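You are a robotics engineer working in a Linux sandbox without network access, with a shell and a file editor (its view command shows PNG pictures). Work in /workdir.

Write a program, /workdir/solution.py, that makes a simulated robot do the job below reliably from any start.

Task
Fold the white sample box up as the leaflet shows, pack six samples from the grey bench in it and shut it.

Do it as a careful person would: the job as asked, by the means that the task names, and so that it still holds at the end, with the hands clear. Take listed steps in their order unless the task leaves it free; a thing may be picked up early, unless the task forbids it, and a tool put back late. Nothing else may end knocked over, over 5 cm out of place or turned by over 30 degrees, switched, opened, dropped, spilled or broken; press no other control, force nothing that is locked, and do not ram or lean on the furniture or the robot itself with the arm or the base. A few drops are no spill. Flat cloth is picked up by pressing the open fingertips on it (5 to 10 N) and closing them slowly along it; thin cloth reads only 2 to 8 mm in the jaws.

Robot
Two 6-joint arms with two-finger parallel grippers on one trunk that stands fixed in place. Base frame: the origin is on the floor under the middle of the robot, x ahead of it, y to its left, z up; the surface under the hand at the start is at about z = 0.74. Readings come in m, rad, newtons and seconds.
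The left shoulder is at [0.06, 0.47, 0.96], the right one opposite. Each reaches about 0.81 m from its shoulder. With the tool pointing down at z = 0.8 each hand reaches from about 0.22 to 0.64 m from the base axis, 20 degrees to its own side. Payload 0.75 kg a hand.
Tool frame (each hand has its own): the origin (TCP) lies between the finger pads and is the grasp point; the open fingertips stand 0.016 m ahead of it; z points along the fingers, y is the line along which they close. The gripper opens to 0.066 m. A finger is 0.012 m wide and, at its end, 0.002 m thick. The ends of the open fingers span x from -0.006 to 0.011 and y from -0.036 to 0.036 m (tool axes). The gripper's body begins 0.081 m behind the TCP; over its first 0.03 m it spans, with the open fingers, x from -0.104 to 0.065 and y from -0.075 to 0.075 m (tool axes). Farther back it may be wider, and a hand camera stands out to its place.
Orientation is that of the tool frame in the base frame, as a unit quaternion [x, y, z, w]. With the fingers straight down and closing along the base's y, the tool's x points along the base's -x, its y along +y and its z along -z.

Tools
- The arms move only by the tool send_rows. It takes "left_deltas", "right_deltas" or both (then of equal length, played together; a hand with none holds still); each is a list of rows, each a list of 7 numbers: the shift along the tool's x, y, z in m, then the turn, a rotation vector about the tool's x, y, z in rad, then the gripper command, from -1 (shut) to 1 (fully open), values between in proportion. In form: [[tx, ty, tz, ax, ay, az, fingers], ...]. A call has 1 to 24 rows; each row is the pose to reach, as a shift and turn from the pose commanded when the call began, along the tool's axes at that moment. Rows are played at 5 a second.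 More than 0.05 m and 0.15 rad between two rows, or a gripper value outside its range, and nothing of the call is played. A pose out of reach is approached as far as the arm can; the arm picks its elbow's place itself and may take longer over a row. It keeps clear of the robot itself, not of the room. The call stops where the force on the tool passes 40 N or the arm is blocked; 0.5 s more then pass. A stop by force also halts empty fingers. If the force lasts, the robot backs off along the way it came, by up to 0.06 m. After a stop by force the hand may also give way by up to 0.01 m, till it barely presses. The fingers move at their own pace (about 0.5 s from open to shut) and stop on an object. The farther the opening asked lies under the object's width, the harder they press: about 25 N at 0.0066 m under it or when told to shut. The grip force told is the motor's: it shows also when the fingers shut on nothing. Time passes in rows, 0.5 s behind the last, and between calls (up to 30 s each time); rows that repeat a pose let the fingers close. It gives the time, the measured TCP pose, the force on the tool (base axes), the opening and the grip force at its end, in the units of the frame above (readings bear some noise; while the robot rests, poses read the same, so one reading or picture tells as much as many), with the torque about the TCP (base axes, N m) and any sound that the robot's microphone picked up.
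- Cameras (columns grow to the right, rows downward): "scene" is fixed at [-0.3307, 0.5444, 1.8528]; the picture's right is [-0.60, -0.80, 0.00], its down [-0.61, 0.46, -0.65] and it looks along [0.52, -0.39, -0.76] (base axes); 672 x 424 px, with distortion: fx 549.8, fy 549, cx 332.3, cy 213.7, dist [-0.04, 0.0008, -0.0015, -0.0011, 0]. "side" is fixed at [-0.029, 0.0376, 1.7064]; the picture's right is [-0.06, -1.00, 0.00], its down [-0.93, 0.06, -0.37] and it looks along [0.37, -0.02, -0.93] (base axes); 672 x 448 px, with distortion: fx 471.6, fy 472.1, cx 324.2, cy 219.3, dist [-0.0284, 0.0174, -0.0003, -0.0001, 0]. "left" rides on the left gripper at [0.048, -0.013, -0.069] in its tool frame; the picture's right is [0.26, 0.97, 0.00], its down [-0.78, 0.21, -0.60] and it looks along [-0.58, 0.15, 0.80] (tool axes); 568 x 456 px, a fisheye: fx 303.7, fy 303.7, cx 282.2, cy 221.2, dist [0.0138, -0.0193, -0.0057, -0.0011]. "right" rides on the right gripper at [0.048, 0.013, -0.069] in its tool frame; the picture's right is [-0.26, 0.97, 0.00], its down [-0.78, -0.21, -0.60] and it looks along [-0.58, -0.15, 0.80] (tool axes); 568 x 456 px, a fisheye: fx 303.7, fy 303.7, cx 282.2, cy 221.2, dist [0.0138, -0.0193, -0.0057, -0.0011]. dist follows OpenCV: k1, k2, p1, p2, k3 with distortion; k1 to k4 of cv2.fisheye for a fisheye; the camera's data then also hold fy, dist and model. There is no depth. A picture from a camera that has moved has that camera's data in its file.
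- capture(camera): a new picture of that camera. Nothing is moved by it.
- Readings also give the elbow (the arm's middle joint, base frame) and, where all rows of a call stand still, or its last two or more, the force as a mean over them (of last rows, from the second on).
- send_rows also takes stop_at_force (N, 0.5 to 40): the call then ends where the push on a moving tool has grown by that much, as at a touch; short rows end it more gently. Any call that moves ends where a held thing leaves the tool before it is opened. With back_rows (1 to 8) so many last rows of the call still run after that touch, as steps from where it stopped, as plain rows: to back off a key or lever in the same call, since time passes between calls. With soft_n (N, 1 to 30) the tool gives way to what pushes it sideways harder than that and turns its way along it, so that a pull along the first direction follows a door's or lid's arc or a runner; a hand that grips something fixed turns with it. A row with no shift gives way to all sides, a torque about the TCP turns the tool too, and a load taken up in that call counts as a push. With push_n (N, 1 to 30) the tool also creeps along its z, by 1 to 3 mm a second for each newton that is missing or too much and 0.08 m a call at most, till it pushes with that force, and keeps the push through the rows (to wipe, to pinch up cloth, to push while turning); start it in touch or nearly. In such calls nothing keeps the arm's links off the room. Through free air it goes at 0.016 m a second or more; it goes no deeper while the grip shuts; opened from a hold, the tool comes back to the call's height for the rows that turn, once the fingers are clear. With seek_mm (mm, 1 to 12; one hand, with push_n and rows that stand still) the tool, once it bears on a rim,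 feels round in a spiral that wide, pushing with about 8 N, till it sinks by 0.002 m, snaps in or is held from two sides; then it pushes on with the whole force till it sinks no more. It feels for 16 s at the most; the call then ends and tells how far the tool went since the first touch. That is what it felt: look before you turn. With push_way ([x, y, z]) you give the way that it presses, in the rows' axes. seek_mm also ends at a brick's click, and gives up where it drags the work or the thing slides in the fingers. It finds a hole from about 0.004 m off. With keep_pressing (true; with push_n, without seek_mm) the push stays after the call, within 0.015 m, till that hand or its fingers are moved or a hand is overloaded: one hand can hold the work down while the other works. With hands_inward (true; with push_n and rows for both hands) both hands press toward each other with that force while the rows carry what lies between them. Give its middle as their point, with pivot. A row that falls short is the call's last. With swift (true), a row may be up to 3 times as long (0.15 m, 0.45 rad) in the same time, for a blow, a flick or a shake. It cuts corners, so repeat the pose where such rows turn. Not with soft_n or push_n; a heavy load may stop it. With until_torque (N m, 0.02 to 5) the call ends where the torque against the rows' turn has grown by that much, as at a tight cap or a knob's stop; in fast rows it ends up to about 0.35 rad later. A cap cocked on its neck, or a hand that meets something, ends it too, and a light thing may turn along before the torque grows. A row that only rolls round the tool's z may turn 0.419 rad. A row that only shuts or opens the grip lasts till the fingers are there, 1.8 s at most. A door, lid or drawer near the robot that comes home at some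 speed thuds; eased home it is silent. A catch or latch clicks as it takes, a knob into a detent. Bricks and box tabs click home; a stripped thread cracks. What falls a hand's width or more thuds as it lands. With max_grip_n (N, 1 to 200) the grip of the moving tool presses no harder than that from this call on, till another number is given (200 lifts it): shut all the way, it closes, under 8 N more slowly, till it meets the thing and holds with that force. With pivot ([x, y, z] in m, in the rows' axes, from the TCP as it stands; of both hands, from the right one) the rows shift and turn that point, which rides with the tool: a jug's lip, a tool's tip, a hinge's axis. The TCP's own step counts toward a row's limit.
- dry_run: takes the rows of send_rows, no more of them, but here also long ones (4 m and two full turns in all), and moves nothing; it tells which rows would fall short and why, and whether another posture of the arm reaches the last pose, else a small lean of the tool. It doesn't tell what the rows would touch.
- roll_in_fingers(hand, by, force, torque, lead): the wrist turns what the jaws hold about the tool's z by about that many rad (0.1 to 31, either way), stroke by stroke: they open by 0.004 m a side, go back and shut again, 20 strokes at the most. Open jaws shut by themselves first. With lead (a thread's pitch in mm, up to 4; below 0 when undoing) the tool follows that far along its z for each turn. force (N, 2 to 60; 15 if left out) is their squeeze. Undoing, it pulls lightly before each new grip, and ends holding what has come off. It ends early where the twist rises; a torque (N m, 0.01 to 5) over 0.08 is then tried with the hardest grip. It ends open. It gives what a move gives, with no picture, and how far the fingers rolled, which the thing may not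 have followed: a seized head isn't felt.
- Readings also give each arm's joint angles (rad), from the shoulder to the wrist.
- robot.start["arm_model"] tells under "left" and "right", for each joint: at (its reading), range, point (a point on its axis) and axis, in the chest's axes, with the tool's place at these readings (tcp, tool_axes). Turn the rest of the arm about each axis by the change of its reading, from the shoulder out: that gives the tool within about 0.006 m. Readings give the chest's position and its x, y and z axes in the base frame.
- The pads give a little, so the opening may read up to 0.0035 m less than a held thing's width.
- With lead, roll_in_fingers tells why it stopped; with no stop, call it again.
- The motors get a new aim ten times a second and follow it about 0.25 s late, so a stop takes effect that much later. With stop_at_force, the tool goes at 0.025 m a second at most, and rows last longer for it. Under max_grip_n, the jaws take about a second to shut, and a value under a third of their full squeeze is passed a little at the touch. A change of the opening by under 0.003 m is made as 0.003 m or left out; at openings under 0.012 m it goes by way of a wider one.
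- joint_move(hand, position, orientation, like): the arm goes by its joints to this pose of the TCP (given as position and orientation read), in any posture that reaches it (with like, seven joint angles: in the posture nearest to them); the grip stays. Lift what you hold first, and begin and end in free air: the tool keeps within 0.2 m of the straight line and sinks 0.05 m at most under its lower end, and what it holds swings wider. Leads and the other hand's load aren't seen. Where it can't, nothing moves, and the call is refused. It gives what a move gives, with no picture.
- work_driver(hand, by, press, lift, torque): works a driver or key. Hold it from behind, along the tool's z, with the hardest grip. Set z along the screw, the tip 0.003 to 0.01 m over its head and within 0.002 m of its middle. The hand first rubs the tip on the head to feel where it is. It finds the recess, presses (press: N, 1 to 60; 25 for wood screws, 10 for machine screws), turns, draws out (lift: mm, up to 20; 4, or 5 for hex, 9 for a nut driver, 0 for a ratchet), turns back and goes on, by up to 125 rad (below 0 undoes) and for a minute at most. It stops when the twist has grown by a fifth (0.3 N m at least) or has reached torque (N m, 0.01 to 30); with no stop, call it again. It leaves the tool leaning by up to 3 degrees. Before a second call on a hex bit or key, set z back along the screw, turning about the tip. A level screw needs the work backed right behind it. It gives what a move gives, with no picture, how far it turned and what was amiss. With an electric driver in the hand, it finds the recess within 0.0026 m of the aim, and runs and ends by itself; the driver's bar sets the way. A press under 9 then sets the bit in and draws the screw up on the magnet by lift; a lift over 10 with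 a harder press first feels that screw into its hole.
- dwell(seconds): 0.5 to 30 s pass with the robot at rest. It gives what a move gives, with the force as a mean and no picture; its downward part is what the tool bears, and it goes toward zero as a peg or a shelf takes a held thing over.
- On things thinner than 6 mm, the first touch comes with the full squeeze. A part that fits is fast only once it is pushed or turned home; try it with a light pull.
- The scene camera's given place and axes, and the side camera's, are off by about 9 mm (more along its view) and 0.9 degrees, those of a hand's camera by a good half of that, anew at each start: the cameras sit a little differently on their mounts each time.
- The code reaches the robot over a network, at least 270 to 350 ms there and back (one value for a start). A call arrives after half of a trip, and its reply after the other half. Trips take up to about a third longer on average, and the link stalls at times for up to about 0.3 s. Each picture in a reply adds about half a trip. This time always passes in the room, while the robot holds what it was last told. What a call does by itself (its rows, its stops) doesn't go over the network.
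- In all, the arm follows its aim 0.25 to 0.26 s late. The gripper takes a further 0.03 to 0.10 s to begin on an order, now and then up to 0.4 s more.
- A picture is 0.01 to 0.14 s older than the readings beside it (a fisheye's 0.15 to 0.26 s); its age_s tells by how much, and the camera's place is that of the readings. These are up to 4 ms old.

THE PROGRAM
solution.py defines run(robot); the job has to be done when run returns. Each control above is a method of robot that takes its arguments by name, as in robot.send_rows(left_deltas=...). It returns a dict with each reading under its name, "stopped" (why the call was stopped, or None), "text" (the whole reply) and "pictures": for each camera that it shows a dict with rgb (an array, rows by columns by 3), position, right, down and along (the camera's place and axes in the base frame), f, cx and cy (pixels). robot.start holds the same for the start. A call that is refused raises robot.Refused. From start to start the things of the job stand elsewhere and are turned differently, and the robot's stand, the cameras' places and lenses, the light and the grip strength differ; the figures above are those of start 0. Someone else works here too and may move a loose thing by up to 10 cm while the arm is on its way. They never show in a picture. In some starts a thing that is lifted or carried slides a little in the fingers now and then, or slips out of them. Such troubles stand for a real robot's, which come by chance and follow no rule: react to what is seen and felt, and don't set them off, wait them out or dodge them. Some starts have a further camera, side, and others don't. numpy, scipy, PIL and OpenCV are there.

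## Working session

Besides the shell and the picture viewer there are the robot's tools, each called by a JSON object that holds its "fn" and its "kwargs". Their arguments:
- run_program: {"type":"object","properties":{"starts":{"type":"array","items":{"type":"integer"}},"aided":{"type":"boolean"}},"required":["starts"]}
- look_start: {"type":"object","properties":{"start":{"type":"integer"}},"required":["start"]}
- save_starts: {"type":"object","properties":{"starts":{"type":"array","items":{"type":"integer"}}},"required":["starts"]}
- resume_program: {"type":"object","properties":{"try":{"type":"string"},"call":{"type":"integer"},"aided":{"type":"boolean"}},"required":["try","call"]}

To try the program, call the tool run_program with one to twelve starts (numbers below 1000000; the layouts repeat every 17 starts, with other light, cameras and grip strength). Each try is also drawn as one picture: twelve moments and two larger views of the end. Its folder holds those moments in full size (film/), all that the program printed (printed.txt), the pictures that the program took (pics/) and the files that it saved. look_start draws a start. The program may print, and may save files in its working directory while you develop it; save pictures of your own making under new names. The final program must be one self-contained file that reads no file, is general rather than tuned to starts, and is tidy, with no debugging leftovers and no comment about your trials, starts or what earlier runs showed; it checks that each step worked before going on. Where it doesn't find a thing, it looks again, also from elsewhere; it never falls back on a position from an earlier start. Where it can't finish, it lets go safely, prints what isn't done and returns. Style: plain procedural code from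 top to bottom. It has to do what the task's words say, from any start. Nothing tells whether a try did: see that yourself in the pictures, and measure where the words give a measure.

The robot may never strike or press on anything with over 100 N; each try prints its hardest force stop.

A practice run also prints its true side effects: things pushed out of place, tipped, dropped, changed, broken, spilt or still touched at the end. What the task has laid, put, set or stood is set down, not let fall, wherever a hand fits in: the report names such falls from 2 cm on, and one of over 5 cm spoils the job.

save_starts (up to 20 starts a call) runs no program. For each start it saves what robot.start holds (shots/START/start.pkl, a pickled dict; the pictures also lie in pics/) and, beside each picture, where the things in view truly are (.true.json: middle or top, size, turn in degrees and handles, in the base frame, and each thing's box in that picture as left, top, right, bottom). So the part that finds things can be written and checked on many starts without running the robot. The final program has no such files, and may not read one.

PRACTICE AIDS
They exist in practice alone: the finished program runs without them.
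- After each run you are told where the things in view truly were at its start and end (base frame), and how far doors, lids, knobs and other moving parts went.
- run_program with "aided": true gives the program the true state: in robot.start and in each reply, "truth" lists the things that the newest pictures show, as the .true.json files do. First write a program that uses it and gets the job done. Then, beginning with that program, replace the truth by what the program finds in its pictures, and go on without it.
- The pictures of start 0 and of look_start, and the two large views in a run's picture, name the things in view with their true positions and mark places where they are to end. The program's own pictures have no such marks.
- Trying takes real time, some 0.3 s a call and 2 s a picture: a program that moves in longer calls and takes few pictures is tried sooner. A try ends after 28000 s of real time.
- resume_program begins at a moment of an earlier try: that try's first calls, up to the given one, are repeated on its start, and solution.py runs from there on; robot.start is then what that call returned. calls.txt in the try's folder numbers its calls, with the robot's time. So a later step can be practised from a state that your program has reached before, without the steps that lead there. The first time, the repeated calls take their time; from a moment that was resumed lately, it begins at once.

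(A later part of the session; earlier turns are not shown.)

{"fn": "run_program", "kwargs": {"starts": [15,36,43,9,13,14], "aided": true}}

```text
start 15: the program ran to its end; ended at 1122 s after 486 calls; force stops 0; side effects: none; picture: runs/075_start15/film.png
truly, at the start (base frame, m): white sample box middle [0.396, 0.194, 0.741], turned 28.0 degrees; sample middle [0.584, -0.186, 0.749], turned -118.0 degrees; white sample box inside top [0.395, 0.195, 0.743], turned 28.0 degrees; sample middle [0.347, -0.189, 0.749], turned -92.0 degrees; sample middle [0.424, -0.162, 0.749], turned -88.0 degrees; sample middle [0.334, -0.052, 0.749], turned -86.0 degrees; sample middle [0.547, -0.102, 0.749], turned -121.0 degrees; sample middle [0.434, -0.083, 0.749], turned -87.0 degrees; white sample box left front ear middle [0.342, 0.043, 0.741], turned to -0.0 degrees (shut 90.0, open 0.0); white sample box left side middle [0.291, 0.137, 0.741], turned to 0.0 degrees (shut 90.0, open 0.0); white sample box front wall middle [0.446, 0.102, 0.741], turned to -0.0 degrees (shut 90.0, open 0.0); white sample box wall top middle [0.458, 0.079, 0.741], turned to -0.0 degrees (shut 90.0, open 0.0); white sample box left back ear middle [0.242, 0.228, 0.741], turned to 0.0 degrees (shut 90.0, open 0.0); white sample box inner wall middle [0.47, 0.057, 0.741], turned to -0.0 degrees (shut 90.0, open 0.0); white sample box back wall middle [0.346, 0.285, 0.741], turned to -0.0 degrees (shut 90.0, open 0.0); white sample box left lid wing middle [0.201, 0.323, 0.741], turned to 0.0 degrees (shut 90.0, open 0.0)
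truly, at the end (base frame, m): white sample box middle [0.405, -0.127, 0.741], turned -10.0 degrees; sample middle [0.396, -0.162, 0.752], turned 168.0 degrees; white sample box inside top [0.406, -0.126, 0.743], turned -10.0 degrees; sample middle [0.345, -0.148, 0.752], turned 169.0 degrees; sample middle [0.411, -0.095, 0.752], turned 170.0 degrees; sample middle [0.452, -0.167, 0.752], turned 168.0 degrees; sample middle [0.357, -0.082, 0.752], turned -12.0 degrees; sample middle [0.465, -0.102, 0.752], turned 168.0 degrees; white sample box wall top middle [0.391, -0.205, 0.787], turned to 89.7 degrees (shut 90.0, open 0.0); white sample box front wall middle [0.391, -0.208, 0.764], turned to 89.3 degrees (shut 90.0, open 0.0); white sample box inner wall middle [0.392, -0.201, 0.764], turned to 89.4 degrees (shut 90.0, open 0.0); white sample box left front ear middle [0.324, -0.192, 0.764], turned to 89.6 degrees (shut 90.0, open 0.0); white sample box lid flap middle [0.392, -0.197, 0.762], turned to 88.4 degrees (shut 90.0, open 0.0); white sample box right front ear middle [0.458, -0.217, 0.764], turned to 89.6 degrees (shut 90.0, open 0.0); white sample box lid middle [0.406, -0.123, 0.783], turned to 92.0 degrees (shut 90.0, open 0.0); white sample box left lid wing middle [0.314, -0.108, 0.766], turned to 87.6 degrees (shut 90.0, open 0.0)
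truly, parts that move: white sample box left front ear turns from 90 (shut) to 0 (open) degrees: -0 at the start, -78.9 to 152.7 on the way, 89.6 at the end; white sample box left side turns from 90 (shut) to 0 (open) degrees: 0 at the start, 0 to 161.2 on the way, 89.4 at the end; white sample box front wall turns from 90 (shut) to 0 (open) degrees: -0 at the start, -0 to 90.8 on the way, 89.3 at the end; white sample box wall top turns from 90 (shut) to 0 (open) degrees: -0 at the start, -0 to 98.4 on the way, 89.7 at the end; white sample box left back ear turns from 90 (shut) to 0 (open) degrees: 0 at the start, -78.9 to 167.1 on the way, 90 at the end; white sample box inner wall turns from 90 (shut) to 0 (open) degrees: -0 at the start, -0 to 110 on the way, 89.4 at the end; white sample box back wall turns from 90 (shut) to 0 (open) degrees: -0 at the start, -1.3 to 90.5 on the way, 90.5 at the end; white sample box left lid wing turns from 90 (shut) to 0 (open) degrees: 0 at the start, 0 to 110.8 on the way, 87.6 at the end
51 survey ok
231 clear_bench ok
391 start_sides ok
468 fold_sides ok
549 fold_front_ears ok
634 fold_front ok
679 fold_back_ears ok
717 raise_lid ok
801 bend_lid_flaps ok
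1008 pack ok
1112 shut ok
The box is folded, packed and shut.

start 36: the program ran to its end; ended at 1067 s after 460 calls; force stops 0; side effects: none; picture: runs/075_start36/film.png
truly, at the start (base frame, m): white sample box middle [0.465, 0.236, 0.741], turned 31.0 degrees; sample middle [0.601, -0.061, 0.749], turned -93.0 degrees; white sample box inside top [0.464, 0.238, 0.743], turned 31.0 degrees; sample middle [0.499, -0.082, 0.749], turned -85.0 degrees; sample middle [0.413, -0.07, 0.749], turned -60.0 degrees; sample middle [0.527, -0.165, 0.749], turned -94.0 degrees; sample middle [0.531, 0.02, 0.749], turned -68.0 degrees; sample middle [0.394, 0.012, 0.749], turned -81.0 degrees; white sample box left side middle [0.363, 0.175, 0.741], turned to 0.0 degrees (shut 90.0, open 0.0); white sample box left front ear middle [0.417, 0.084, 0.741], turned to -0.0 degrees (shut 90.0, open 0.0); white sample box left back ear middle [0.31, 0.265, 0.741], turned to 0.0 degrees (shut 90.0, open 0.0); white sample box front wall middle [0.518, 0.147, 0.741], turned to -0.0 degrees (shut 90.0, open 0.0); white sample box back wall middle [0.412, 0.326, 0.741], turned to -0.0 degrees (shut 90.0, open 0.0); white sample box wall top middle [0.532, 0.125, 0.741], turned to -0.0 degrees (shut 90.0, open 0.0); white sample box inner wall middle [0.545, 0.103, 0.741], turned to 0.0 degrees (shut 90.0, open 0.0); white sample box left lid wing middle [0.266, 0.358, 0.741], turned to 0.0 degrees (shut 90.0, open 0.0)
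truly, at the end (base frame, m): white sample box middle [0.416, -0.126, 0.741], turned -8.0 degrees; sample middle [0.411, -0.157, 0.752], turned 171.0 degrees; white sample box inside top [0.417, -0.125, 0.743], turned -8.0 degrees; sample middle [0.358, -0.149, 0.752], turned 171.0 degrees; sample middle [0.421, -0.092, 0.752], turned 171.0 degrees; sample middle [0.466, -0.164, 0.752], turned 171.0 degrees; sample middle [0.368, -0.083, 0.752], turned 171.0 degrees; sample middle [0.476, -0.101, 0.752], turned 170.0 degrees; white sample box wall top middle [0.405, -0.204, 0.787], turned to 90.5 degrees (shut 90.0, open 0.0); white sample box front wall middle [0.405, -0.207, 0.764], turned to 89.3 degrees (shut 90.0, open 0.0); white sample box left front ear middle [0.338, -0.194, 0.764], turned to 89.6 degrees (shut 90.0, open 0.0); white sample box inner wall middle [0.406, -0.2, 0.764], turned to 88.5 degrees (shut 90.0, open 0.0); white sample box lid flap middle [0.406, -0.197, 0.762], turned to 88.5 degrees (shut 90.0, open 0.0); white sample box right front ear middle [0.473, -0.214, 0.764], turned to 89.6 degrees (shut 90.0, open 0.0); white sample box lid middle [0.417, -0.122, 0.783], turned to 92.0 degrees (shut 90.0, open 0.0); white sample box left side middle [0.321, -0.112, 0.764], turned to 89.4 degrees (shut 90.0, open 0.0)
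truly, parts that move: white sample box left side turns from 90 (shut) to 0 (open) degrees: 0 at the start, 0 to 161.1 on the way, 89.4 at the end; white sample box left front ear turns from 90 (shut) to 0 (open) degrees: -0 at the start, -78.9 to 149 on the way, 89.6 at the end; white sample box left back ear turns from 90 (shut) to 0 (open) degrees: 0 at the start, -78.9 to 167.4 on the way, 90 at the end; white sample box front wall turns from 90 (shut) to 0 (open) degrees: -0 at the start, -0 to 90.3 on the way, 89.3 at the end; white sample box back wall turns from 90 (shut) to 0 (open) degrees: -0 at the start, -1.1 to 90.5 on the way, 90.5 at the end; white sample box wall top turns from 90 (shut) to 0 (open) degrees: -0 at the start, -0 to 97.8 on the way, 90.5 at the end; white sample box inner wall turns from 90 (shut) to 0 (open) degrees: 0 at the start, 0 to 109.9 on the way, 88.5 at the end; white sample box left lid wing turns from 90 (shut) to 0 (open) degrees: 0 at the start, 0 to 109.9 on the way, 87.6 at the end
52 survey ok
202 clear_bench ok
355 start_sides ok
431 fold_sides ok
501 fold_front_ears ok
586 fold_front ok
631 fold_back_ears ok
668 raise_lid ok
750 bend_lid_flaps ok
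955 pack ok
1057 shut ok
The box is folded, packed and shut.

start 43: the program ran to its end; ended at 872 s after 392 calls; force stops 0; side effects: none; picture: runs/075_start43/film.png
truly, at the start (base frame, m): white sample box middle [0.435, 0.215, 0.741], turned 20.0 degrees; sample middle [0.372, -0.027, 0.749], turned -63.0 degrees; white sample box inside top [0.435, 0.217, 0.743], turned 20.0 degrees; sample middle [0.554, -0.133, 0.749], turned -95.0 degrees; sample middle [0.555, -0.009, 0.749], turned -72.0 degrees; sample middle [0.475, -0.125, 0.749], turned -81.0 degrees; sample middle [0.378, -0.109, 0.749], turned -84.0 degrees; sample middle [0.476, -0.05, 0.749], turned -93.0 degrees; white sample box back wall middle [0.4, 0.313, 0.741], turned to -0.0 degrees (shut 90.0, open 0.0); white sample box left side middle [0.323, 0.175, 0.741], turned to 0.0 degrees (shut 90.0, open 0.0); white sample box front wall middle [0.47, 0.117, 0.741], turned to -0.0 degrees (shut 90.0, open 0.0); white sample box right side middle [0.547, 0.255, 0.741], turned to 0.0 degrees (shut 90.0, open 0.0); white sample box left back ear middle [0.288, 0.273, 0.741], turned to 0.0 degrees (shut 90.0, open 0.0); white sample box right back ear middle [0.512, 0.352, 0.741], turned to 0.0 degrees (shut 90.0, open 0.0); white sample box wall top middle [0.479, 0.092, 0.741], turned to -0.0 degrees (shut 90.0, open 0.0); white sample box left front ear middle [0.359, 0.074, 0.741], turned to -0.0 degrees (shut 90.0, open 0.0)
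truly, at the end (base frame, m): white sample box middle [0.41, -0.119, 0.741], turned -10.0 degrees; sample middle [0.586, -0.383, 0.749], turned 179.0 degrees; white sample box inside top [0.41, -0.118, 0.743], turned -10.0 degrees; sample middle [0.507, -0.381, 0.749], turned -179.0 degrees; sample middle [0.425, -0.38, 0.749], turned 180.0 degrees; sample middle [0.346, -0.379, 0.749], turned 179.0 degrees; sample middle [0.587, -0.301, 0.749], turned -180.0 degrees; sample middle [0.506, -0.307, 0.749], turned -180.0 degrees; white sample box wall top middle [0.395, -0.197, 0.787], turned to 90.6 degrees (shut 90.0, open 0.0); white sample box front wall middle [0.395, -0.2, 0.764], turned to 89.4 degrees (shut 90.0, open 0.0); white sample box inner wall middle [0.396, -0.193, 0.764], turned to 88.5 degrees (shut 90.0, open 0.0); white sample box lid flap middle [0.454, 0.125, 0.867], turned to 56.3 degrees (shut 90.0, open 0.0); white sample box left lid wing middle [0.34, 0.075, 0.82], turned to 48.5 degrees (shut 90.0, open 0.0); white sample box left side middle [0.315, -0.102, 0.764], turned to 90.5 degrees (shut 90.0, open 0.0); white sample box right side middle [0.505, -0.137, 0.764], turned to 89.4 degrees (shut 90.0, open 0.0); white sample box lid middle [0.442, 0.061, 0.808], turned to -0.3 degrees (shut 90.0, open 0.0)
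truly, parts that move: white sample box back wall turns from 90 (shut) to 0 (open) degrees: -0 at the start, -1.3 to 33.2 on the way, 33.2 at the end; white sample box left side turns from 90 (shut) to 0 (open) degrees: 0 at the start, 0 to 161.2 on the way, 90.5 at the end; white sample box front wall turns from 90 (shut) to 0 (open) degrees: -0 at the start, -0 to 90.9 on the way, 89.4 at the end; white sample box right side turns from 90 (shut) to 0 (open) degrees: 0 at the start, 0 to 160.9 on the way, 89.4 at the end; white sample box left back ear turns from 90 (shut) to 0 (open) degrees: 0 at the start, -78.9 to 167.4 on the way, 88.2 at the end; white sample box right back ear turns from 90 (shut) to 0 (open) degrees: 0 at the start, -78.8 to 168.8 on the way, 89.1 at the end; white sample box wall top turns from 90 (shut) to 0 (open) degrees: -0 at the start, -0 to 98.5 on the way, 90.6 at the end; white sample box left front ear turns from 90 (shut) to 0 (open) degrees: -0 at the start, -78.9 to 150.7 on the way, 89.6 at the end
53 survey ok
183 clear_bench ok
349 start_sides ok
426 fold_sides ok
507 fold_front_ears ok
592 fold_front ok
637 fold_back_ears ok
675 raise_lid ok
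758 bend_lid_flaps ok
813 pack SETBACK I see 6 samples on the bench, not 2
Setback: I see 6 samples on the bench, not 2
827 look right find_box:9 FAILED
Setback: the box is not as I expected it
845 look right find_box:9 FAILED
Setback: the box is not as I expected it
862 look right find_box:9 FAILED
Setback: the box is not as I expected it
Not done: packing the samples, shutting the lid

start 9: the program ran to its end; ended at 1058 s after 465 calls; force stops 0; side effects: none; picture: runs/075_start9/film.png
truly, at the start (base frame, m): white sample box middle [0.435, 0.215, 0.741], turned 20.0 degrees; sample middle [0.372, -0.027, 0.749], turned -63.0 degrees; white sample box inside top [0.435, 0.217, 0.743], turned 20.0 degrees; sample middle [0.554, -0.133, 0.749], turned -95.0 degrees; sample middle [0.555, -0.009, 0.749], turned -72.0 degrees; sample middle [0.475, -0.125, 0.749], turned -81.0 degrees; sample middle [0.378, -0.109, 0.749], turned -84.0 degrees; sample middle [0.476, -0.05, 0.749], turned -93.0 degrees; white sample box left side middle [0.323, 0.175, 0.741], turned to 0.0 degrees (shut 90.0, open 0.0); white sample box left front ear middle [0.359, 0.074, 0.741], turned to -0.0 degrees (shut 90.0, open 0.0); white sample box left back ear middle [0.288, 0.273, 0.741], turned to 0.0 degrees (shut 90.0, open 0.0); white sample box front wall middle [0.47, 0.117, 0.741], turned to -0.0 degrees (shut 90.0, open 0.0); white sample box wall top middle [0.479, 0.092, 0.741], turned to -0.0 degrees (shut 90.0, open 0.0); white sample box inner wall middle [0.487, 0.068, 0.741], turned to 0.0 degrees (shut 90.0, open 0.0); white sample box back wall middle [0.4, 0.313, 0.741], turned to -0.0 degrees (shut 90.0, open 0.0); white sample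 box left lid wing middle [0.263, 0.373, 0.741], turned to 0.0 degrees (shut 90.0, open 0.0)
truly, at the end (base frame, m): white sample box middle [0.411, -0.132, 0.741], turned -9.0 degrees; sample middle [0.406, -0.163, 0.752], turned 170.0 degrees; white sample box inside top [0.411, -0.13, 0.743], turned -9.0 degrees; sample middle [0.352, -0.153, 0.752], turned 170.0 degrees; sample middle [0.416, -0.097, 0.752], turned 170.0 degrees; sample middle [0.461, -0.17, 0.752], turned 170.0 degrees; sample middle [0.363, -0.087, 0.752], turned 170.0 degrees; sample middle [0.471, -0.106, 0.752], turned 169.0 degrees; white sample box wall top middle [0.399, -0.21, 0.787], turned to 90.5 degrees (shut 90.0, open 0.0); white sample box front wall middle [0.398, -0.213, 0.764], turned to 89.3 degrees (shut 90.0, open 0.0); white sample box left front ear middle [0.331, -0.199, 0.764], turned to 89.6 degrees (shut 90.0, open 0.0); white sample box inner wall middle [0.399, -0.206, 0.764], turned to 88.6 degrees (shut 90.0, open 0.0); white sample box lid flap middle [0.4, -0.203, 0.762], turned to 88.4 degrees (shut 90.0, open 0.0); white sample box right front ear middle [0.466, -0.22, 0.764], turned to 89.6 degrees (shut 90.0, open 0.0); white sample box lid middle [0.412, -0.128, 0.783], turned to 91.9 degrees (shut 90.0, open 0.0); white sample box left side middle [0.315, -0.117, 0.764], turned to 89.4 degrees (shut 90.0, open 0.0)
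truly, parts that move: white sample box left side turns from 90 (shut) to 0 (open) degrees: 0 at the start, 0 to 161.3 on the way, 89.4 at the end; white sample box left front ear turns from 90 (shut) to 0 (open) degrees: -0 at the start, -78.9 to 148.4 on the way, 89.6 at the end; white sample box left back ear turns from 90 (shut) to 0 (open) degrees: 0 at the start, -78.9 to 166.9 on the way, 90 at the end; white sample box front wall turns from 90 (shut) to 0 (open) degrees: -0 at the start, -0 to 90 on the way, 89.3 at the end; white sample box wall top turns from 90 (shut) to 0 (open) degrees: -0 at the start, -0.1 to 97.9 on the way, 90.5 at the end; white sample box inner wall turns from 90 (shut) to 0 (open) degrees: 0 at the start, 0 to 109.6 on the way, 88.6 at the end; white sample box back wall turns from 90 (shut) to 0 (open) degrees: -0 at the start, -1.3 to 90.5 on the way, 90.5 at the end; white sample box left lid wing turns from 90 (shut) to 0 (open) degrees: 0 at the start, 0 to 96.2 on the way, 87.6 at the end
50 survey ok
216 clear_bench ok
351 start_sides ok
427 fold_sides ok
496 fold_front_ears ok
580 fold_front ok
625 fold_back_ears ok
662 raise_lid ok
744 bend_lid_flaps ok
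946 pack ok
1048 shut ok
The box is folded, packed and shut.

start 13: the program ran to its end; ended at 1066 s after 468 calls; force stops 0; side effects: none; picture: runs/075_start13/film.png
truly, at the start (base frame, m): white sample box middle [0.498, 0.181, 0.741], turned 14.0 degrees; sample middle [0.417, -0.224, 0.749], turned -72.0 degrees; white sample box inside top [0.498, 0.183, 0.743], turned 14.0 degrees; sample middle [0.524, -0.204, 0.749], turned -96.0 degrees; sample middle [0.604, -0.223, 0.749], turned -89.0 degrees; sample middle [0.404, -0.106, 0.749], turned -66.0 degrees; sample middle [0.507, -0.094, 0.749], turned -88.0 degrees; sample middle [0.586, -0.095, 0.749], turned -61.0 degrees; white sample box left front ear middle [0.409, 0.049, 0.741], turned to -0.0 degrees (shut 90.0, open 0.0); white sample box left side middle [0.383, 0.152, 0.741], turned to 0.0 degrees (shut 90.0, open 0.0); white sample box inner wall middle [0.536, 0.03, 0.741], turned to 0.0 degrees (shut 90.0, open 0.0); white sample box left back ear middle [0.358, 0.253, 0.741], turned to 0.0 degrees (shut 90.0, open 0.0); white sample box wall top middle [0.53, 0.055, 0.741], turned to -0.0 degrees (shut 90.0, open 0.0); white sample box front wall middle [0.524, 0.08, 0.741], turned to -0.0 degrees (shut 90.0, open 0.0); white sample box left lid wing middle [0.342, 0.355, 0.741], turned to 0.0 degrees (shut 90.0, open 0.0); white sample box back wall middle [0.473, 0.282, 0.741], turned to -0.0 degrees (shut 90.0, open 0.0)
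truly, at the end (base frame, m): white sample box middle [0.414, -0.124, 0.741], turned -9.0 degrees; sample middle [0.406, -0.155, 0.752], turned 170.0 degrees; white sample box inside top [0.414, -0.122, 0.743], turned -9.0 degrees; sample middle [0.353, -0.147, 0.752], turned 171.0 degrees; sample middle [0.418, -0.09, 0.752], turned 170.0 degrees; sample middle [0.46, -0.162, 0.752], turned 171.0 degrees; sample middle [0.364, -0.08, 0.752], turned 170.0 degrees; sample middle [0.472, -0.099, 0.752], turned 170.0 degrees; white sample box wall top middle [0.402, -0.202, 0.786], turned to 91.2 degrees (shut 90.0, open 0.0); white sample box front wall middle [0.401, -0.205, 0.764], turned to 89.3 degrees (shut 90.0, open 0.0); white sample box left front ear middle [0.334, -0.191, 0.764], turned to 89.6 degrees (shut 90.0, open 0.0); white sample box inner wall middle [0.402, -0.198, 0.764], turned to 87.9 degrees (shut 90.0, open 0.0); white sample box lid flap middle [0.403, -0.195, 0.762], turned to 88.4 degrees (shut 90.0, open 0.0); white sample box right front ear middle [0.469, -0.212, 0.764], turned to 89.6 degrees (shut 90.0, open 0.0); white sample box lid middle [0.414, -0.119, 0.783], turned to 91.9 degrees (shut 90.0, open 0.0); white sample box left lid wing middle [0.322, -0.107, 0.766], turned to 87.6 degrees (shut 90.0, open 0.0)
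truly, parts that move: white sample box left front ear turns from 90 (shut) to 0 (open) degrees: -0 at the start, -78.9 to 149.2 on the way, 89.6 at the end; white sample box left side turns from 90 (shut) to 0 (open) degrees: 0 at the start, 0 to 161.2 on the way, 89.4 at the end; white sample box inner wall turns from 90 (shut) to 0 (open) degrees: 0 at the start, 0 to 109.9 on the way, 87.9 at the end; white sample box left back ear turns from 90 (shut) to 0 (open) degrees: 0 at the start, -78.9 to 167.6 on the way, 90 at the end; white sample box wall top turns from 90 (shut) to 0 (open) degrees: -0 at the start, -0 to 98.1 on the way, 91.2 at the end; white sample box front wall turns from 90 (shut) to 0 (open) degrees: -0 at the start, -0 to 90.9 on the way, 89.3 at the end; white sample box left lid wing turns from 90 (shut) to 0 (open) degrees: 0 at the start, 0 to 108.4 on the way, 87.6 at the end; white sample box back wall turns from 90 (shut) to 0 (open) degrees: -0 at the start, -1.2 to 90.6 on the way, 90.5 at the end
50 survey ok
220 clear_bench ok
355 start_sides ok
431 fold_sides ok
500 fold_front_ears ok
584 fold_front ok
629 fold_back_ears ok
666 raise_lid ok
749 bend_lid_flaps ok
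953 pack ok
1056 shut ok
The box is folded, packed and shut.

start 14: the program ran to its end; ended at 558 s after 269 calls; force stops 4, the hardest at 40 N; side effects: sample box is still touched; picture: runs/075_start14/film.png
truly, at the start (base frame, m): white sample box middle [0.397, 0.266, 0.741], turned -19.0 degrees; sample middle [0.526, -0.139, 0.749], turned -102.0 degrees; white sample box inside top [0.398, 0.268, 0.743], turned -19.0 degrees; sample middle [0.428, -0.007, 0.749], turned -59.0 degrees; sample middle [0.309, -0.021, 0.749], turned -87.0 degrees; sample middle [0.302, -0.117, 0.749], turned -92.0 degrees; sample middle [0.535, 0.058, 0.749], turned -55.0 degrees; sample middle [0.405, -0.09, 0.749], turned -89.0 degrees; white sample box back wall middle [0.432, 0.365, 0.741], turned to -0.0 degrees (shut 90.0, open 0.0); white sample box right back ear middle [0.544, 0.325, 0.741], turned to 0.0 degrees (shut 90.0, open 0.0); white sample box right side middle [0.51, 0.227, 0.741], turned to 0.0 degrees (shut 90.0, open 0.0); white sample box lid middle [0.464, 0.458, 0.741], turned to 0.0 degrees (shut 90.0, open 0.0); white sample box right lid wing middle [0.568, 0.425, 0.741], turned to 0.0 degrees (shut 90.0, open 0.0); white sample box left back ear middle [0.319, 0.403, 0.741], turned to 0.0 degrees (shut 90.0, open 0.0); white sample box left side middle [0.285, 0.305, 0.741], turned to 0.0 degrees (shut 90.0, open 0.0); white sample box front wall middle [0.363, 0.168, 0.741], turned to -0.0 degrees (shut 90.0, open 0.0)
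truly, at the end (base frame, m): white sample box middle [0.427, 0.125, 0.741], turned -3.0 degrees; sample middle [0.594, -0.38, 0.749], turned 179.0 degrees; white sample box inside top [0.427, 0.126, 0.743], turned -3.0 degrees; sample middle [0.515, -0.379, 0.749], turned 178.0 degrees; sample middle [0.433, -0.377, 0.749], turned 180.0 degrees; sample middle [0.354, -0.378, 0.749], turned -180.0 degrees; sample middle [0.593, -0.301, 0.749], turned -180.0 degrees; sample middle [0.512, -0.299, 0.749], turned 179.0 degrees; white sample box front wall middle [0.423, 0.021, 0.742], turned to 1.0 degrees (shut 90.0, open 0.0); white sample box wall top middle [0.422, -0.005, 0.742], turned to -0.0 degrees (shut 90.0, open 0.0); white sample box right side middle [0.546, 0.119, 0.748], turned to 15.7 degrees (shut 90.0, open 0.0); white sample box right back ear middle [0.55, 0.223, 0.748], turned to 1.2 degrees (shut 90.0, open 0.0); white sample box inner wall middle [0.42, -0.031, 0.743], turned to -0.0 degrees (shut 90.0, open 0.0); white sample box left front ear middle [0.308, 0.023, 0.754], turned to -0.5 degrees (shut 90.0, open 0.0); white sample box right front ear middle [0.541, 0.013, 0.748], turned to 0.0 degrees (shut 90.0, open 0.0); white sample box left side middle [0.312, 0.13, 0.755], turned to 35.3 degrees (shut 90.0, open 0.0)
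truly, parts that move: white sample box back wall turns from 90 (shut) to 0 (open) degrees: -0 at the start, -0 to 11.8 on the way, -0 at the end; white sample box right back ear turns from 90 (shut) to 0 (open) degrees: 0 at the start, 0 to 1.2 on the way, 1.2 at the end; white sample box right side turns from 90 (shut) to 0 (open) degrees: 0 at the start, 0 to 36.6 on the way, 15.7 at the end; white sample box lid turns from 90 (shut) to 0 (open) degrees: 0 at the start, 0 to 0 on the way, 0 at the end; white sample box right lid wing turns from 90 (shut) to 0 (open) degrees: 0 at the start, 0 to 1.4 on the way, 1.4 at the end; white sample box left back ear turns from 90 (shut) to 0 (open) degrees: 0 at the start, 0 to 0.7 on the way, 0.6 at the end; white sample box left side turns from 90 (shut) to 0 (open) degrees: 0 at the start, 0 to 71.4 on the way, 35.3 at the end; white sample box front wall turns from 90 (shut) to 0 (open) degrees: -0 at the start, -0 to 3.2 on the way, 1 at the end
51 survey ok
296 clear_bench ok
450 start_sides ok
471 fold_sides SETBACK stopped in row 7 (left hand): the force on the tool passed its limit at 40 N (the readings
Setback: stopped in row 7 (left hand): the force on the tool passed its limit at 40 N (the readings are from after the stop); the commanded pose is now the measured one
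513 fold_sides SETBACK stopped in row 6 (left hand): the force on the tool passed its limit at 40 N (the readings
Setback: stopped in row 6 (left hand): the force on the tool passed its limit at 40 N (the readings are from after the stop); the commanded pose is now the measured one
Setback: stopped in row 11 (left hand): the force on the tool passed its limit at 40 N (the readings are from after the stop); the commanded pose is now the measured one
558 fold_sides SETBACK stopped in row 7 (left hand): the force on the tool passed its limit at 40 N (the readings
```

```bash
cd /workdir; awk '$1>=740' runs/075_start43/trace.txt | cut -c1-220 | head -60; echo ------; awk '$1>=425' runs/075_start14/trace.txt | cut -c1-220 | head -60
```

```text
744 #315 bend_in_air:13  bw=23 lf=111 |l -29,252,93 lag 1,2,1 w1.8 g33 F-7,9,3
749 #316 bend_in_air:14  lf=56 |l -29,241,183 lag 1,1,-1 w24.8 g0 F0,1,-4
753 #319 look left inspect_lid:2 272/320 err -1,1,-0.0  0.5s
758 bend_lid_flaps ok
758 == pack 0
762 #321 carry_box:8 box 410,-119,-10 |r -8,-163,78 lag -1,0,-1 w40.5 g0 F-1,-1,-6
765 #324 look right pack:4 171/191 err -0,3,0.3  0.1s
773 #328 travel<find_samples  bw=33 |r -113,-22,184 lag -1,-0,-1 w66.0 g0 F5,10,-0
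813 pack SETBACK I see 6 samples on the bench, not 2
818 #352 let_go:5  |l -164,477,240 lag -2,2,-0 w66.0 g0 F1,-1,-0
821 #353 let_go:5  |r -158,38,233 lag -2,-0,-2 w66.0 g0 F-1,-0,-5
827 look right find_box:9 FAILED
832 #360 let_go:5  |l -218,337,240 lag -2,2,0 w66.0 g0 F1,0,1
834 #361 let_go:5  |r -35,-135,246 lag -1,0,-0 w66.0 g0 F-3,-8,-3
845 look right find_box:9 FAILED
849 #375 let_go:5  |l -290,284,240 lag -3,2,0 w66.0 g0 F0,-0,1
851 #376 let_go:5  |r -9,-139,247 lag -2,0,0 w66.0 g0 F-3,-9,-4
862 look right find_box:9 FAILED
867 #390 let_go:5  |l -288,279,240 lag -3,2,0 w66.0 g0 F1,-0,0
869 #391 let_go:5  |r -5,-136,247 lag -2,1,0 w66.0 g0 F-3,-9,-3
------
427 #205 rub_up:24  |r -118,-56,6 lag -1,-0,1 w55.9 g0 F-5,-10,6 |l 91,22,4 lag -2,2,-1 w0.0 g17 F-3,0,25
429 #206 rub_up:25  |r -113,-57,6 lag 4,-1,1 w49.6 g3 F-9,-11,2 |l 91,22,4 lag -2,2,-1 w0.0 g16 F-2,0,24
432 #207 rub_up:28 box 428,125,-3 t9 bw=3 rs=9 ls=35 |r -107,-56,57 lag 3,-0,-3 w33.7 g2 F-2,4,-5 |l 92,22,5 lag -1,2,-0 w0.0 g16 F-2,0,25
434 #208 rub_up:30 box 446,123,-3 t37 bw=11 rs=37 ls=40 |r -58,-57,155 lag 3,-1,-3 w17.4 g2 F-11,-11,2 |l 94,22,7 lag 1,2,2 w0.0 g17 F-1,-1,25
438 #209 rub_up:31 box 427,125,-3 bw=0 rs=16 ls=71 |r -102,-56,21 lag 15,1,8 w6.1 g4 F-3,-5,8 |l 93,22,4 lag -0,2,-1 w0.0 g16 F3,-3,24
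439 #210 rub_up:33  ls=35 |r -118,-57,29 lag -1,-1,-5 w65.8 g0 F3,6,-4 |l 93,22,4 lag -0,2,-1 w0.0 g16 F3,-2,24
446 #212 unpin:3  |l 94,21,24 lag 1,1,-1 w0.0 g16 F10,-4,-6
450 #215 look left start_sides:18 146/155 err 1,-1,0.5  0.5s
450 start_sides ok
450 == fold_sides 0
460 #219 look right pin:10 78/119 err 2,1,0.8  0.1s
463 #220 pin:12  |r -2,-69,5 lag -2,-1,-1 w59.8 g0 F-0,1,24
467 #223 look left press_over:13 118/130 err 3,2,0.6  0.1s
471 ## stopped in row 7 (left hand): the force on the tool passed its limit at 40 N (the readings are from after the stop); the commanded pose is now the measured one
471 #224 press_over:17 box 427,124,-3 |l 127,35,36 lag 0,0,0 w49.8 g0 F-15,9,2
471 fold_sides SETBACK stopped in row 7 (left hand): the force on the tool passed its limit at 40 N (the readings
474 #225 let_go:5  |l 137,33,120 lag 6,-4,34 w65.8 g0 F-19,10,8
476 #226 let_go:5 box 427,125,-3 |r -2,-101,38 lag -2,0,-6 w59.8 g0 F7,7,-6
492 #237 look left find_box:9 217/222 err 2,2,0.6  0.6s
492 == fold_sides 1
502 #241 look right pin:10 78/114 err 2,2,0.7  0.1s
506 #242 pin:12  |r -2,-68,5 lag -2,0,-1 w59.8 g0 F2,5,25
510 #245 look left press_over:13 113/127 err 3,2,0.6  0.1s
513 ## stopped in row 6 (left hand): the force on the tool passed its limit at 40 N (the readings are from after the stop); the commanded pose is now the measured one
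513 #246 press_over:17  |l 126,38,38 lag 0,0,0 w49.8 g0 F-12,6,0
513 fold_sides SETBACK stopped in row 6 (left hand): the force on the tool passed its limit at 40 N (the readings
516 ## stopped in row 11 (left hand): the force on the tool passed its limit at 40 N (the readings are from after the stop); the commanded pose is now the measured one
516 #247 let_go:5  |l 137,33,110 lag 0,0,0 w65.8 g0 F6,-4,0
519 #248 let_go:5  |l 131,40,164 lag 1,-1,7 w65.8 g0 F-2,0,-2
522 #249 let_go:5  |r -3,-103,39 lag -2,-1,-5 w59.8 g0 F8,8,-6
537 #260 look left find_box:9 219/224 err 2,2,0.8  0.6s
537 == fold_sides 3
548 #264 look right pin:10 78/117 err 3,2,0.8  0.1s
551 #265 pin:12  |r -4,-68,5 lag -4,-0,-2 w59.8 g0 F0,2,25
555 #268 look left press_over:13 112/127 err 3,2,0.8  0.1s
558 ## stopped in row 7 (left hand): the force on the tool passed its limit at 40 N (the readings are from after the stop); the commanded pose is now the measured one
558 #269 press_over:17  |l 127,36,35 lag 0,0,0 w49.8 g0 F4,-1,0
558 fold_sides SETBACK stopped in row 7 (left hand): the force on the tool passed its limit at 40 N (the readings
```

```bash
cd /workdir && cat src/c_move.py src/d_look.py
```

```text
# ---------------------------------------------------------------- moving

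def joint_lags(hand, q):
    """How far each joint sags under the arm's weight, and how far its friction holds it back, in rad."""
    frames = chain(hand, q)
    points = np.array([frames[1][:3, 3], frames[2][:3, 3], frames[4][:3, 3], put(frames[6], [-0.015, 0, -0.1])])
    weights = np.array([4.0, 6.1, 6.9, 6.1])
    load = np.zeros(6)
    for j, first in ((1, 0), (2, 1), (3, 3), (4, 3)):
        load[j] = np.cross(weights[first:] @ (points[first:] - frames[j][:3, 3]), -Z) @ frames[j][:3, :3] @ AXES[j] * SIGN[hand][j]
    return load * [0, 0.0026, 0.0025, 0.012, 0.012, 0], [0.0035, 0.003, 0.004, 0.002, 0.002, 0.005] + abs(load) * [0, 0.0013, 0.0013, 0, 0, 0]


def note(reply):
    S["reply"] = reply
    S["clicks"] += str(reply.get("heard")).count("click")
    for hand in HANDS:
        q = np.delete(reply[hand + "_joint angles"], 2)
        S["q"][hand] = joints_for(hand, frame(chain(hand, q)[-1][:3, :3], reply[hand + "_position"] + S["tcp_fix"][hand] @ chain(hand, q)[-1][:3, :3].T), q)
    return reply


def begin(robot):
    start = robot.start
    S.update(robot=robot, q={}, aim={}, goal={}, drag={}, strain={}, mount={}, tcp_fix={}, opening={}, pins={}, doubts={}, lost=True, adrift=set(HANDS), clicks=0)
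    begin_estimate()
    for hand in HANDS:
        model = start["arm_model"][hand]
        q = np.delete(model["at"], 2)
        T = chain(hand, q)[-1]
        S["mount"][hand] = inv(T) @ given_pose(start["pictures"][hand])
        S["tcp_fix"][hand] = (T[:3, 3] - model["tcp"] - start["chest position"]) @ T[:3, :3]
        S["q"][hand], S["goal"][hand], S["opening"][hand] = q, q, JAW
        S["drag"][hand] = S["strain"][hand] = np.zeros(6)
    S["reply"] = start


def solve(hand, T, like):
    """The joint readings at which the tool truly is at T."""
    q = joints_for(hand, T, like)
    for _ in range(3):
        q = joints_for(hand, T @ inv(true_tool(hand, q)) @ chain(hand, q)[-1], q)
    return q


def where(hand):
    return true_tool(hand, S["q"][hand])


def meant(hand):
    return true_tool(hand, S["goal"][hand])


def told(hand, q):
    """The pose to command for joint angles q."""
    return chain(hand, q)[-1] @ frame(p=-S["tcp_fix"][hand])


def swing(hand, T):
    """Go to T by the joints, through free air. After this the commanded pose is known exactly."""
    q = solve(hand, T, S["goal"][hand])
    aim = told(hand, q - joint_lags(hand, q)[0])
    S["adrift"].discard(hand)
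    note(S["robot"].joint_move(hand=hand, position=aim[:3, 3].tolist(), like=np.insert(q, 2, 0).tolist(),
                               orientation=Rotation.from_matrix(aim[:3, :3]).as_quat().tolist()))
    S["aim"][hand], S["goal"][hand], S["drag"][hand], S["strain"][hand] = aim, q, np.zeros(6), np.zeros(6)


def between(A, B, step=0.025, degrees=6):
    count = int(max(np.linalg.norm(B[:3, 3] - A[:3, 3]) / step, np.degrees(np.linalg.norm(rotvec(A[:3, :3].T @ B[:3, :3]))) / degrees)) + 1
    return [blend(A, B, (k + 1) / count) for k in range(count)]


def row(T, opening=None, force=None, at=None):
    """One row: the tool's true pose, the jaws' opening, and a force that the hand is to exert at a point."""
    return T, opening, np.zeros(6) if force is None else np.r_[np.cross(put(T, TIP) if at is None else at, force), force]


def grip_of(hand):
    return np.clip(2 * S["opening"][hand] / JAW - 1, -1, 1)


def command(hand, T, opening, wrench):
    """The pose and grip to command for a row. It leads the joints' sag and friction, and the force asked for."""
    q = solve(hand, T, S["goal"][hand])
    strain = GIVE * SIGN[hand] * [wrench @ twists(F)[:, :3] @ axis for F, axis in zip(chain(hand, q), AXES)]
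    S["drag"][hand] = np.clip(S["drag"][hand] + (q + strain - S["goal"][hand] - S["strain"][hand]) / 0.002, -1, 1)
    S["goal"][hand], S["strain"][hand] = q, strain
    S["opening"][hand] = S["opening"][hand] if opening is None else opening
    sag, friction = joint_lags(hand, q)
    return told(hand, q + strain - sag + 0.9 * friction * S["drag"][hand]), grip_of(hand)


BODY = np.array([(x, y, z) for z, xs, ys in ((-76, (-22, 22), (-75, 75)), (-69, (65,), (-25, 25)), (-85, (-104,), (-22, 22)))
                 for x in xs for y in ys]) * MM


def body_gap(T):
    """How far the hand's body keeps from the bench and from the robot's platform."""
    x, _, z = put(T, BODY).T
    return min((z - BENCH).min(), np.maximum(x - 0.18, z - 0.83).min())


def send(steps, **options):
    """Send the first of these steps, {hand: (pose, grip)}, as rows. Gives the reply and the step that each row leads to."""
    rows, leads, last = {hand: [] for hand in steps[0]}, [], dict(S["aim"])
    for k, step in enumerate(steps):
        parts = max(len(between(last[hand], aim, 0.048, 8.4)) for hand, (aim, _) in step.items())
        if len(leads) + parts > 24:
            break
        for hand, (aim, grip) in step.items():
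            deltas = [inv(S["aim"][hand]) @ blend(last[hand], aim, (i + 1) / parts) for i in range(parts)]
            rows[hand] += [[*D[:3, 3].tolist(), *rotvec(D[:3, :3]).tolist(), float(grip)] for D in deltas]
            last[hand] = aim
        leads += [k] * parts
    expect(leads, "an arm would have to swing too far at once")
    reply = note(S["robot"].send_rows(**{hand + "_deltas": rows[hand] for hand in rows}, **options))
    S["aim"] = last
    return reply, leads


def follow(steps, **options):
    """Send these steps while a hand that pins keeps pressing. A stop is a setback, unless only a held thing slipped out."""
    moving, steps = set(steps[0]), [dict(S["pins"], **step) for step in steps]
    while steps:
        reply, leads = send(steps, **options)
        done = leads[-1] + 1
        if reply["stopped"] or any("out of reach" in key for key in reply):
            for hand in HANDS if reply["stopped"] else moving:
                S["aim"][hand] = told(hand, S["q"][hand] - joint_lags(hand, S["q"][hand])[0])
                S["adrift"].add(hand)
            if "left the tool" not in str(reply["stopped"]):
                for hand in set(HANDS) - set(S["pins"]) | moving:
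                    S["goal"][hand], S["strain"][hand] = S["q"][hand], np.zeros(6)
                raise Setback(reply["stopped"] or "a pose was out of reach")
            done = leads[max(0, int(re.search(r"row (\d+)", reply["text"]).group(1)) - 2)]
        steps = steps[done:]


def play(paths, **options):
    """Play rows, {hand: [row, ...]}."""
    expect(all(body_gap(T) > min(0.004, body_gap(meant(hand)) - 0.002) for hand in paths for T, _, _ in paths[hand]), "a hand would come too low")
    follow([{hand: command(hand, *path[min(k, len(path) - 1)]) for hand, path in paths.items()}
            for k in range(max(len(path) for path in paths.values()))], **options)


def toward(hand, T, opening=None, step=0.01):
    """Rows that lead straight to T."""
    return [row(P, opening) for P in between(meant(hand), T, step)]


def move(hand, T, opening=None, step=0.02):
    play({hand: toward(hand, T, opening, step)})


def settle(hand, T, within=0.0008, tries=3):
    """Bring the fingertips to T against the joints' friction."""
    for _ in range(tries):
        if np.linalg.norm(put(where(hand), TIP) - put(T, TIP)) < within:
            break
        q = solve(hand, T, S["goal"][hand])
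        miss = q - S["q"][hand]
        sag, friction = joint_lags(hand, q)
        lead = joints_for(hand, S["aim"][hand] @ frame(p=S["tcp_fix"][hand]), q) - S["q"][hand] + sag
        way = np.sign(miss) * (abs(miss) > 0.0008)
        lead = np.where(way == 0, lead, way * np.maximum(lead * way, 0.8 * friction))
        S["goal"][hand], S["drag"][hand] = q, np.clip(lead / friction, -1, 1)
        follow([{hand: (told(hand, q - sag + lead), grip_of(hand))}] * 2)


def picture(name):
    return prepare(name, S["robot"].capture(camera=name)["pictures"][name])


def pose_at(point, along, closing):
    """The tool pose with the middle of its fingertips at a point, its fingers and its jaws in these directions."""
    z = unit(along)
    y = unit(np.asarray(closing, float) - z * np.dot(closing, z))
    R = np.array([np.cross(y, z), y, z]).T
    return frame(R, point - R @ TIP)


def view_pose(hand, target, distance, along, closing):
    """The tool pose whose camera has the target a little above the middle of its picture."""
    R = pose_at(target, along, closing)[:3, :3]
    return frame(R, target - R @ (S["mount"][hand][:3, 3] + distance * unit(S["mount"][hand][:3, :3] @ [0, -0.25, 1])))


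def finger_at(point, along, closing, opening):
    """The tool pose with the inner edge of one fingertip at a point; the other finger lies toward `closing`."""
    T = pose_at(point, along, closing)
    return shifted(T, T[:3, 1] * opening / 2)


def flipped(T, stalk):
    """The same grip, turned so that the side with the long camera stalk faces that way."""
    if T[:3, 0] @ stalk <= 0:
        return T
    return pose_at(put(T, TIP), T[:3, 2], -T[:3, 1])


def travel(hand, T, opening=None, height=0.09):
    """Up, across by the joints with the fingertips at least this high, and down to T."""
    start = meant(hand)
    up, over = (shifted(P, Z * max(0, BENCH + height - put(P, TIP)[2])) for P in (start, T))
    a, b = solve(hand, up, S["goal"][hand]), solve(hand, over, None)
    across = [true_tool(hand, q) for q in np.linspace(a, b, 13)]
    count = max(len(between(P, Q, 0.04 / 12, 7.5 / 12)) for P, Q in zip(across, across[1:]))
    across = [true_tool(hand, q) for q in np.linspace(a, b, count + 1)[1:]]
    across = [shifted(P, Z * max(0, BENCH + height - put(P, TIP)[2])) for P in across]
    rows = [row(P) for P in between(start, up, 0.02)]
    if hand in S["adrift"]:
        play({hand: rows})
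        swing(hand, up)
        rows = []
    play({hand: rows + [row(P, opening) for P in across + between(over, T, 0.02)]})


def own_side(hand):
    return np.sign(SHOULDER[hand][1])


def outward(hand, point):
    """The level direction from a hand's shoulder to a point."""
    return unit((point - SHOULDER[hand]) * [1, 1, 0])


def reach_slack(hand, T):
    q = solve(hand, T, None)
    return slack(q) - 20 * np.linalg.norm(true_tool(hand, q)[:3, 3] - T[:3, 3])


def withdraw(hand):
    """Take a hand out of the way, over the lid if that stands up."""
    T = pose_at([0.33, 0.38 * own_side(hand), 0.98], -Z, Y)
    if len(between(meant(hand), T)) > 1 or hand in S["adrift"]:
        travel(hand, T, height=0.22 if hand == "left" and fold_angles()["back wall"] > 10 else 0.09)


def make_room(hand):
    """Withdraw the other hand, unless it holds the box."""
    for other in set(HANDS) - {hand} - set(S["pins"]):
        withdraw(other)


def keep_pressing(hand):
    """From now on this hand's last row is repeated in every call."""
    S["pins"][hand] = S["aim"][hand], grip_of(hand)


def let_go(hand, back=0.03):
    """Stop pressing, open the jaws and draw the fingers back the way they point."""
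    pressed = S["pins"].pop(hand, None) and S["opening"][hand] > S["reply"][hand + "_width"] - 0.003
    T, loose = meant(hand), min(JAW, S["reply"][hand + "_width"] + 0.02)
    rows = [row(T)] * 2 + [row(T, loose)] * 3 * (not pressed)
    play({hand: rows + [row(P) for P in between(T, T @ frame(p=-Z * back), 0.012)]}, max_grip_n=200)


# ---------------------------------------------------------------- looking at the box

def on_box(x, y, z=0):
    return put(box_pose(), np.array([x, y, z]) * MM)


def box_way(x, y, z=0):
    return box_pose()[:3, :3] @ unit([x, y, z])


def ray(out, degrees):
    """The direction that many degrees up and over from `out`."""
    return out * np.cos(np.radians(degrees)) + Z * np.sin(np.radians(degrees))


def angle_of(name):
    return fold_angles()[name]


def panel(name, changes=()):
    """The frame of a panel, with some folds at other angles."""
    return panel_frames(box_pose(), dict(fold_angles(), **dict(changes)))[name]


def on_panel(name, x, y, changes=()):
    """Where a point of the blank's underside (mm) is, and the direction in which its panel folds."""
    T = panel(name, changes)
    return put(T, [x * MM, y * MM, 0]), T[:3, 2]


def set_box(T, shift, degrees):
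    S["x"][SLOT["box"]] = [0, 0, rotvec(T[:3, :3])[2], *T[:2, 3], 0]
    forget_box(shift, degrees)


def doubt(names, choices):
    """What is done next may leave these folds at any of these angles."""
    S["doubts"][tuple(names)] = list(choices)


def look(camera, doubts=None):
    """Take a picture and bring the estimate into line with it. A very poor match counts only if it shows much and the box was free to move."""
    pic = picture(camera)
    result = match_box(pic, doubts or {})
    good = result["good"]
    if good.sum() >= max(20, len(good) / 2):
        accept(result)
    else:
        expect(doubts is None and (len(good) < 60 or good.mean() > 0.25 or S["pins"]), "the box is not as I expected it")
    return pic


def check_folds(camera):
    """Look, and settle the folds that are in doubt."""
    pic = look(camera, S["doubts"])
    S["doubts"] = {}
    return pic


def hover(hand, x, y, distance, height):
    """Bring a hand's camera over this part of the box, as steeply as the arm's reach allows."""
    target = on_box(x, y, 20)
    out = outward(hand, target)
    poses = (view_pose(hand, target, distance, -Z + lean * out, np.cross(Z, out)) for lean in np.arange(-0.2, 1.5, 0.1))
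    T = next((T for T in poses if reach_slack(hand, T) > 0.25), None)
    expect(T is not None, "the box is out of reach")
    make_room(hand)
    travel(hand, T, JAW, height)


def inspect(hand, x, y):
    hover(hand, x, y, 0.23, 0.09)
    return check_folds(hand)


def find_box():
    """Look for the box from high above. If it is lost, search the whole bench with all cameras first."""
    if S["lost"]:
        set_box(frame(p=[0.42, 0.1, BENCH]), 0, 0)
        search_box([picture(name) for name in S["robot"].start["pictures"]], 0.6, 60)
    S["lost"] = True
    hand = "left" if on_box(0, 0)[1] > -0.08 else "right"
    hover(hand, 0, 20, 0.33, 0.22)
    search_box([picture(hand)], 0.12, 24)
    check_folds(hand)
    S["lost"] = False


def survey(again):
    """Find the blank, and learn from it and from the fingertips where the hands and cameras truly are."""
    def view(hand, T):
        travel(hand, T, JAW)
        pic = look(hand)
        S["calibrated"][hand] = S["calibrated"][hand] or match_fingers(pic)

    if not again:
        S["calibrated"] = {hand: match_fingers(prepare(hand, S["robot"].start["pictures"][hand])) for hand in HANDS}
        for hand in HANDS:
            swing(hand, where(hand))
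        withdraw("right")
        find_box()
    for target, along, closing in (((0, 0), (0, 0, -1), Y), ((0, 30), (0, -0.3, -1), X), ((-20, 20), (0.4, 0, -1), X + Y), ((0, 0), (0, -0.2, -1), Y - X)):
        view("left", view_pose("left", on_box(*target), 0.21, along, closing))
    withdraw("left")
    for along, closing in (((0.3, 0.6, -1), Y - X), ((0.2, 0.7, -1), Y), ((0.3, 0.4, -1), 0.3 * Y - X)):
        T = view_pose("right", on_box(0, -110), 0.25, along, closing)
        while reach_slack("right", T) < 0.1:
            T = shifted(T, -0.02 * outward("right", T[:3, 3]))
        view("right", T)
    expect(all(S["calibrated"].values()), "a hand's camera does not show its fingertips well")
```

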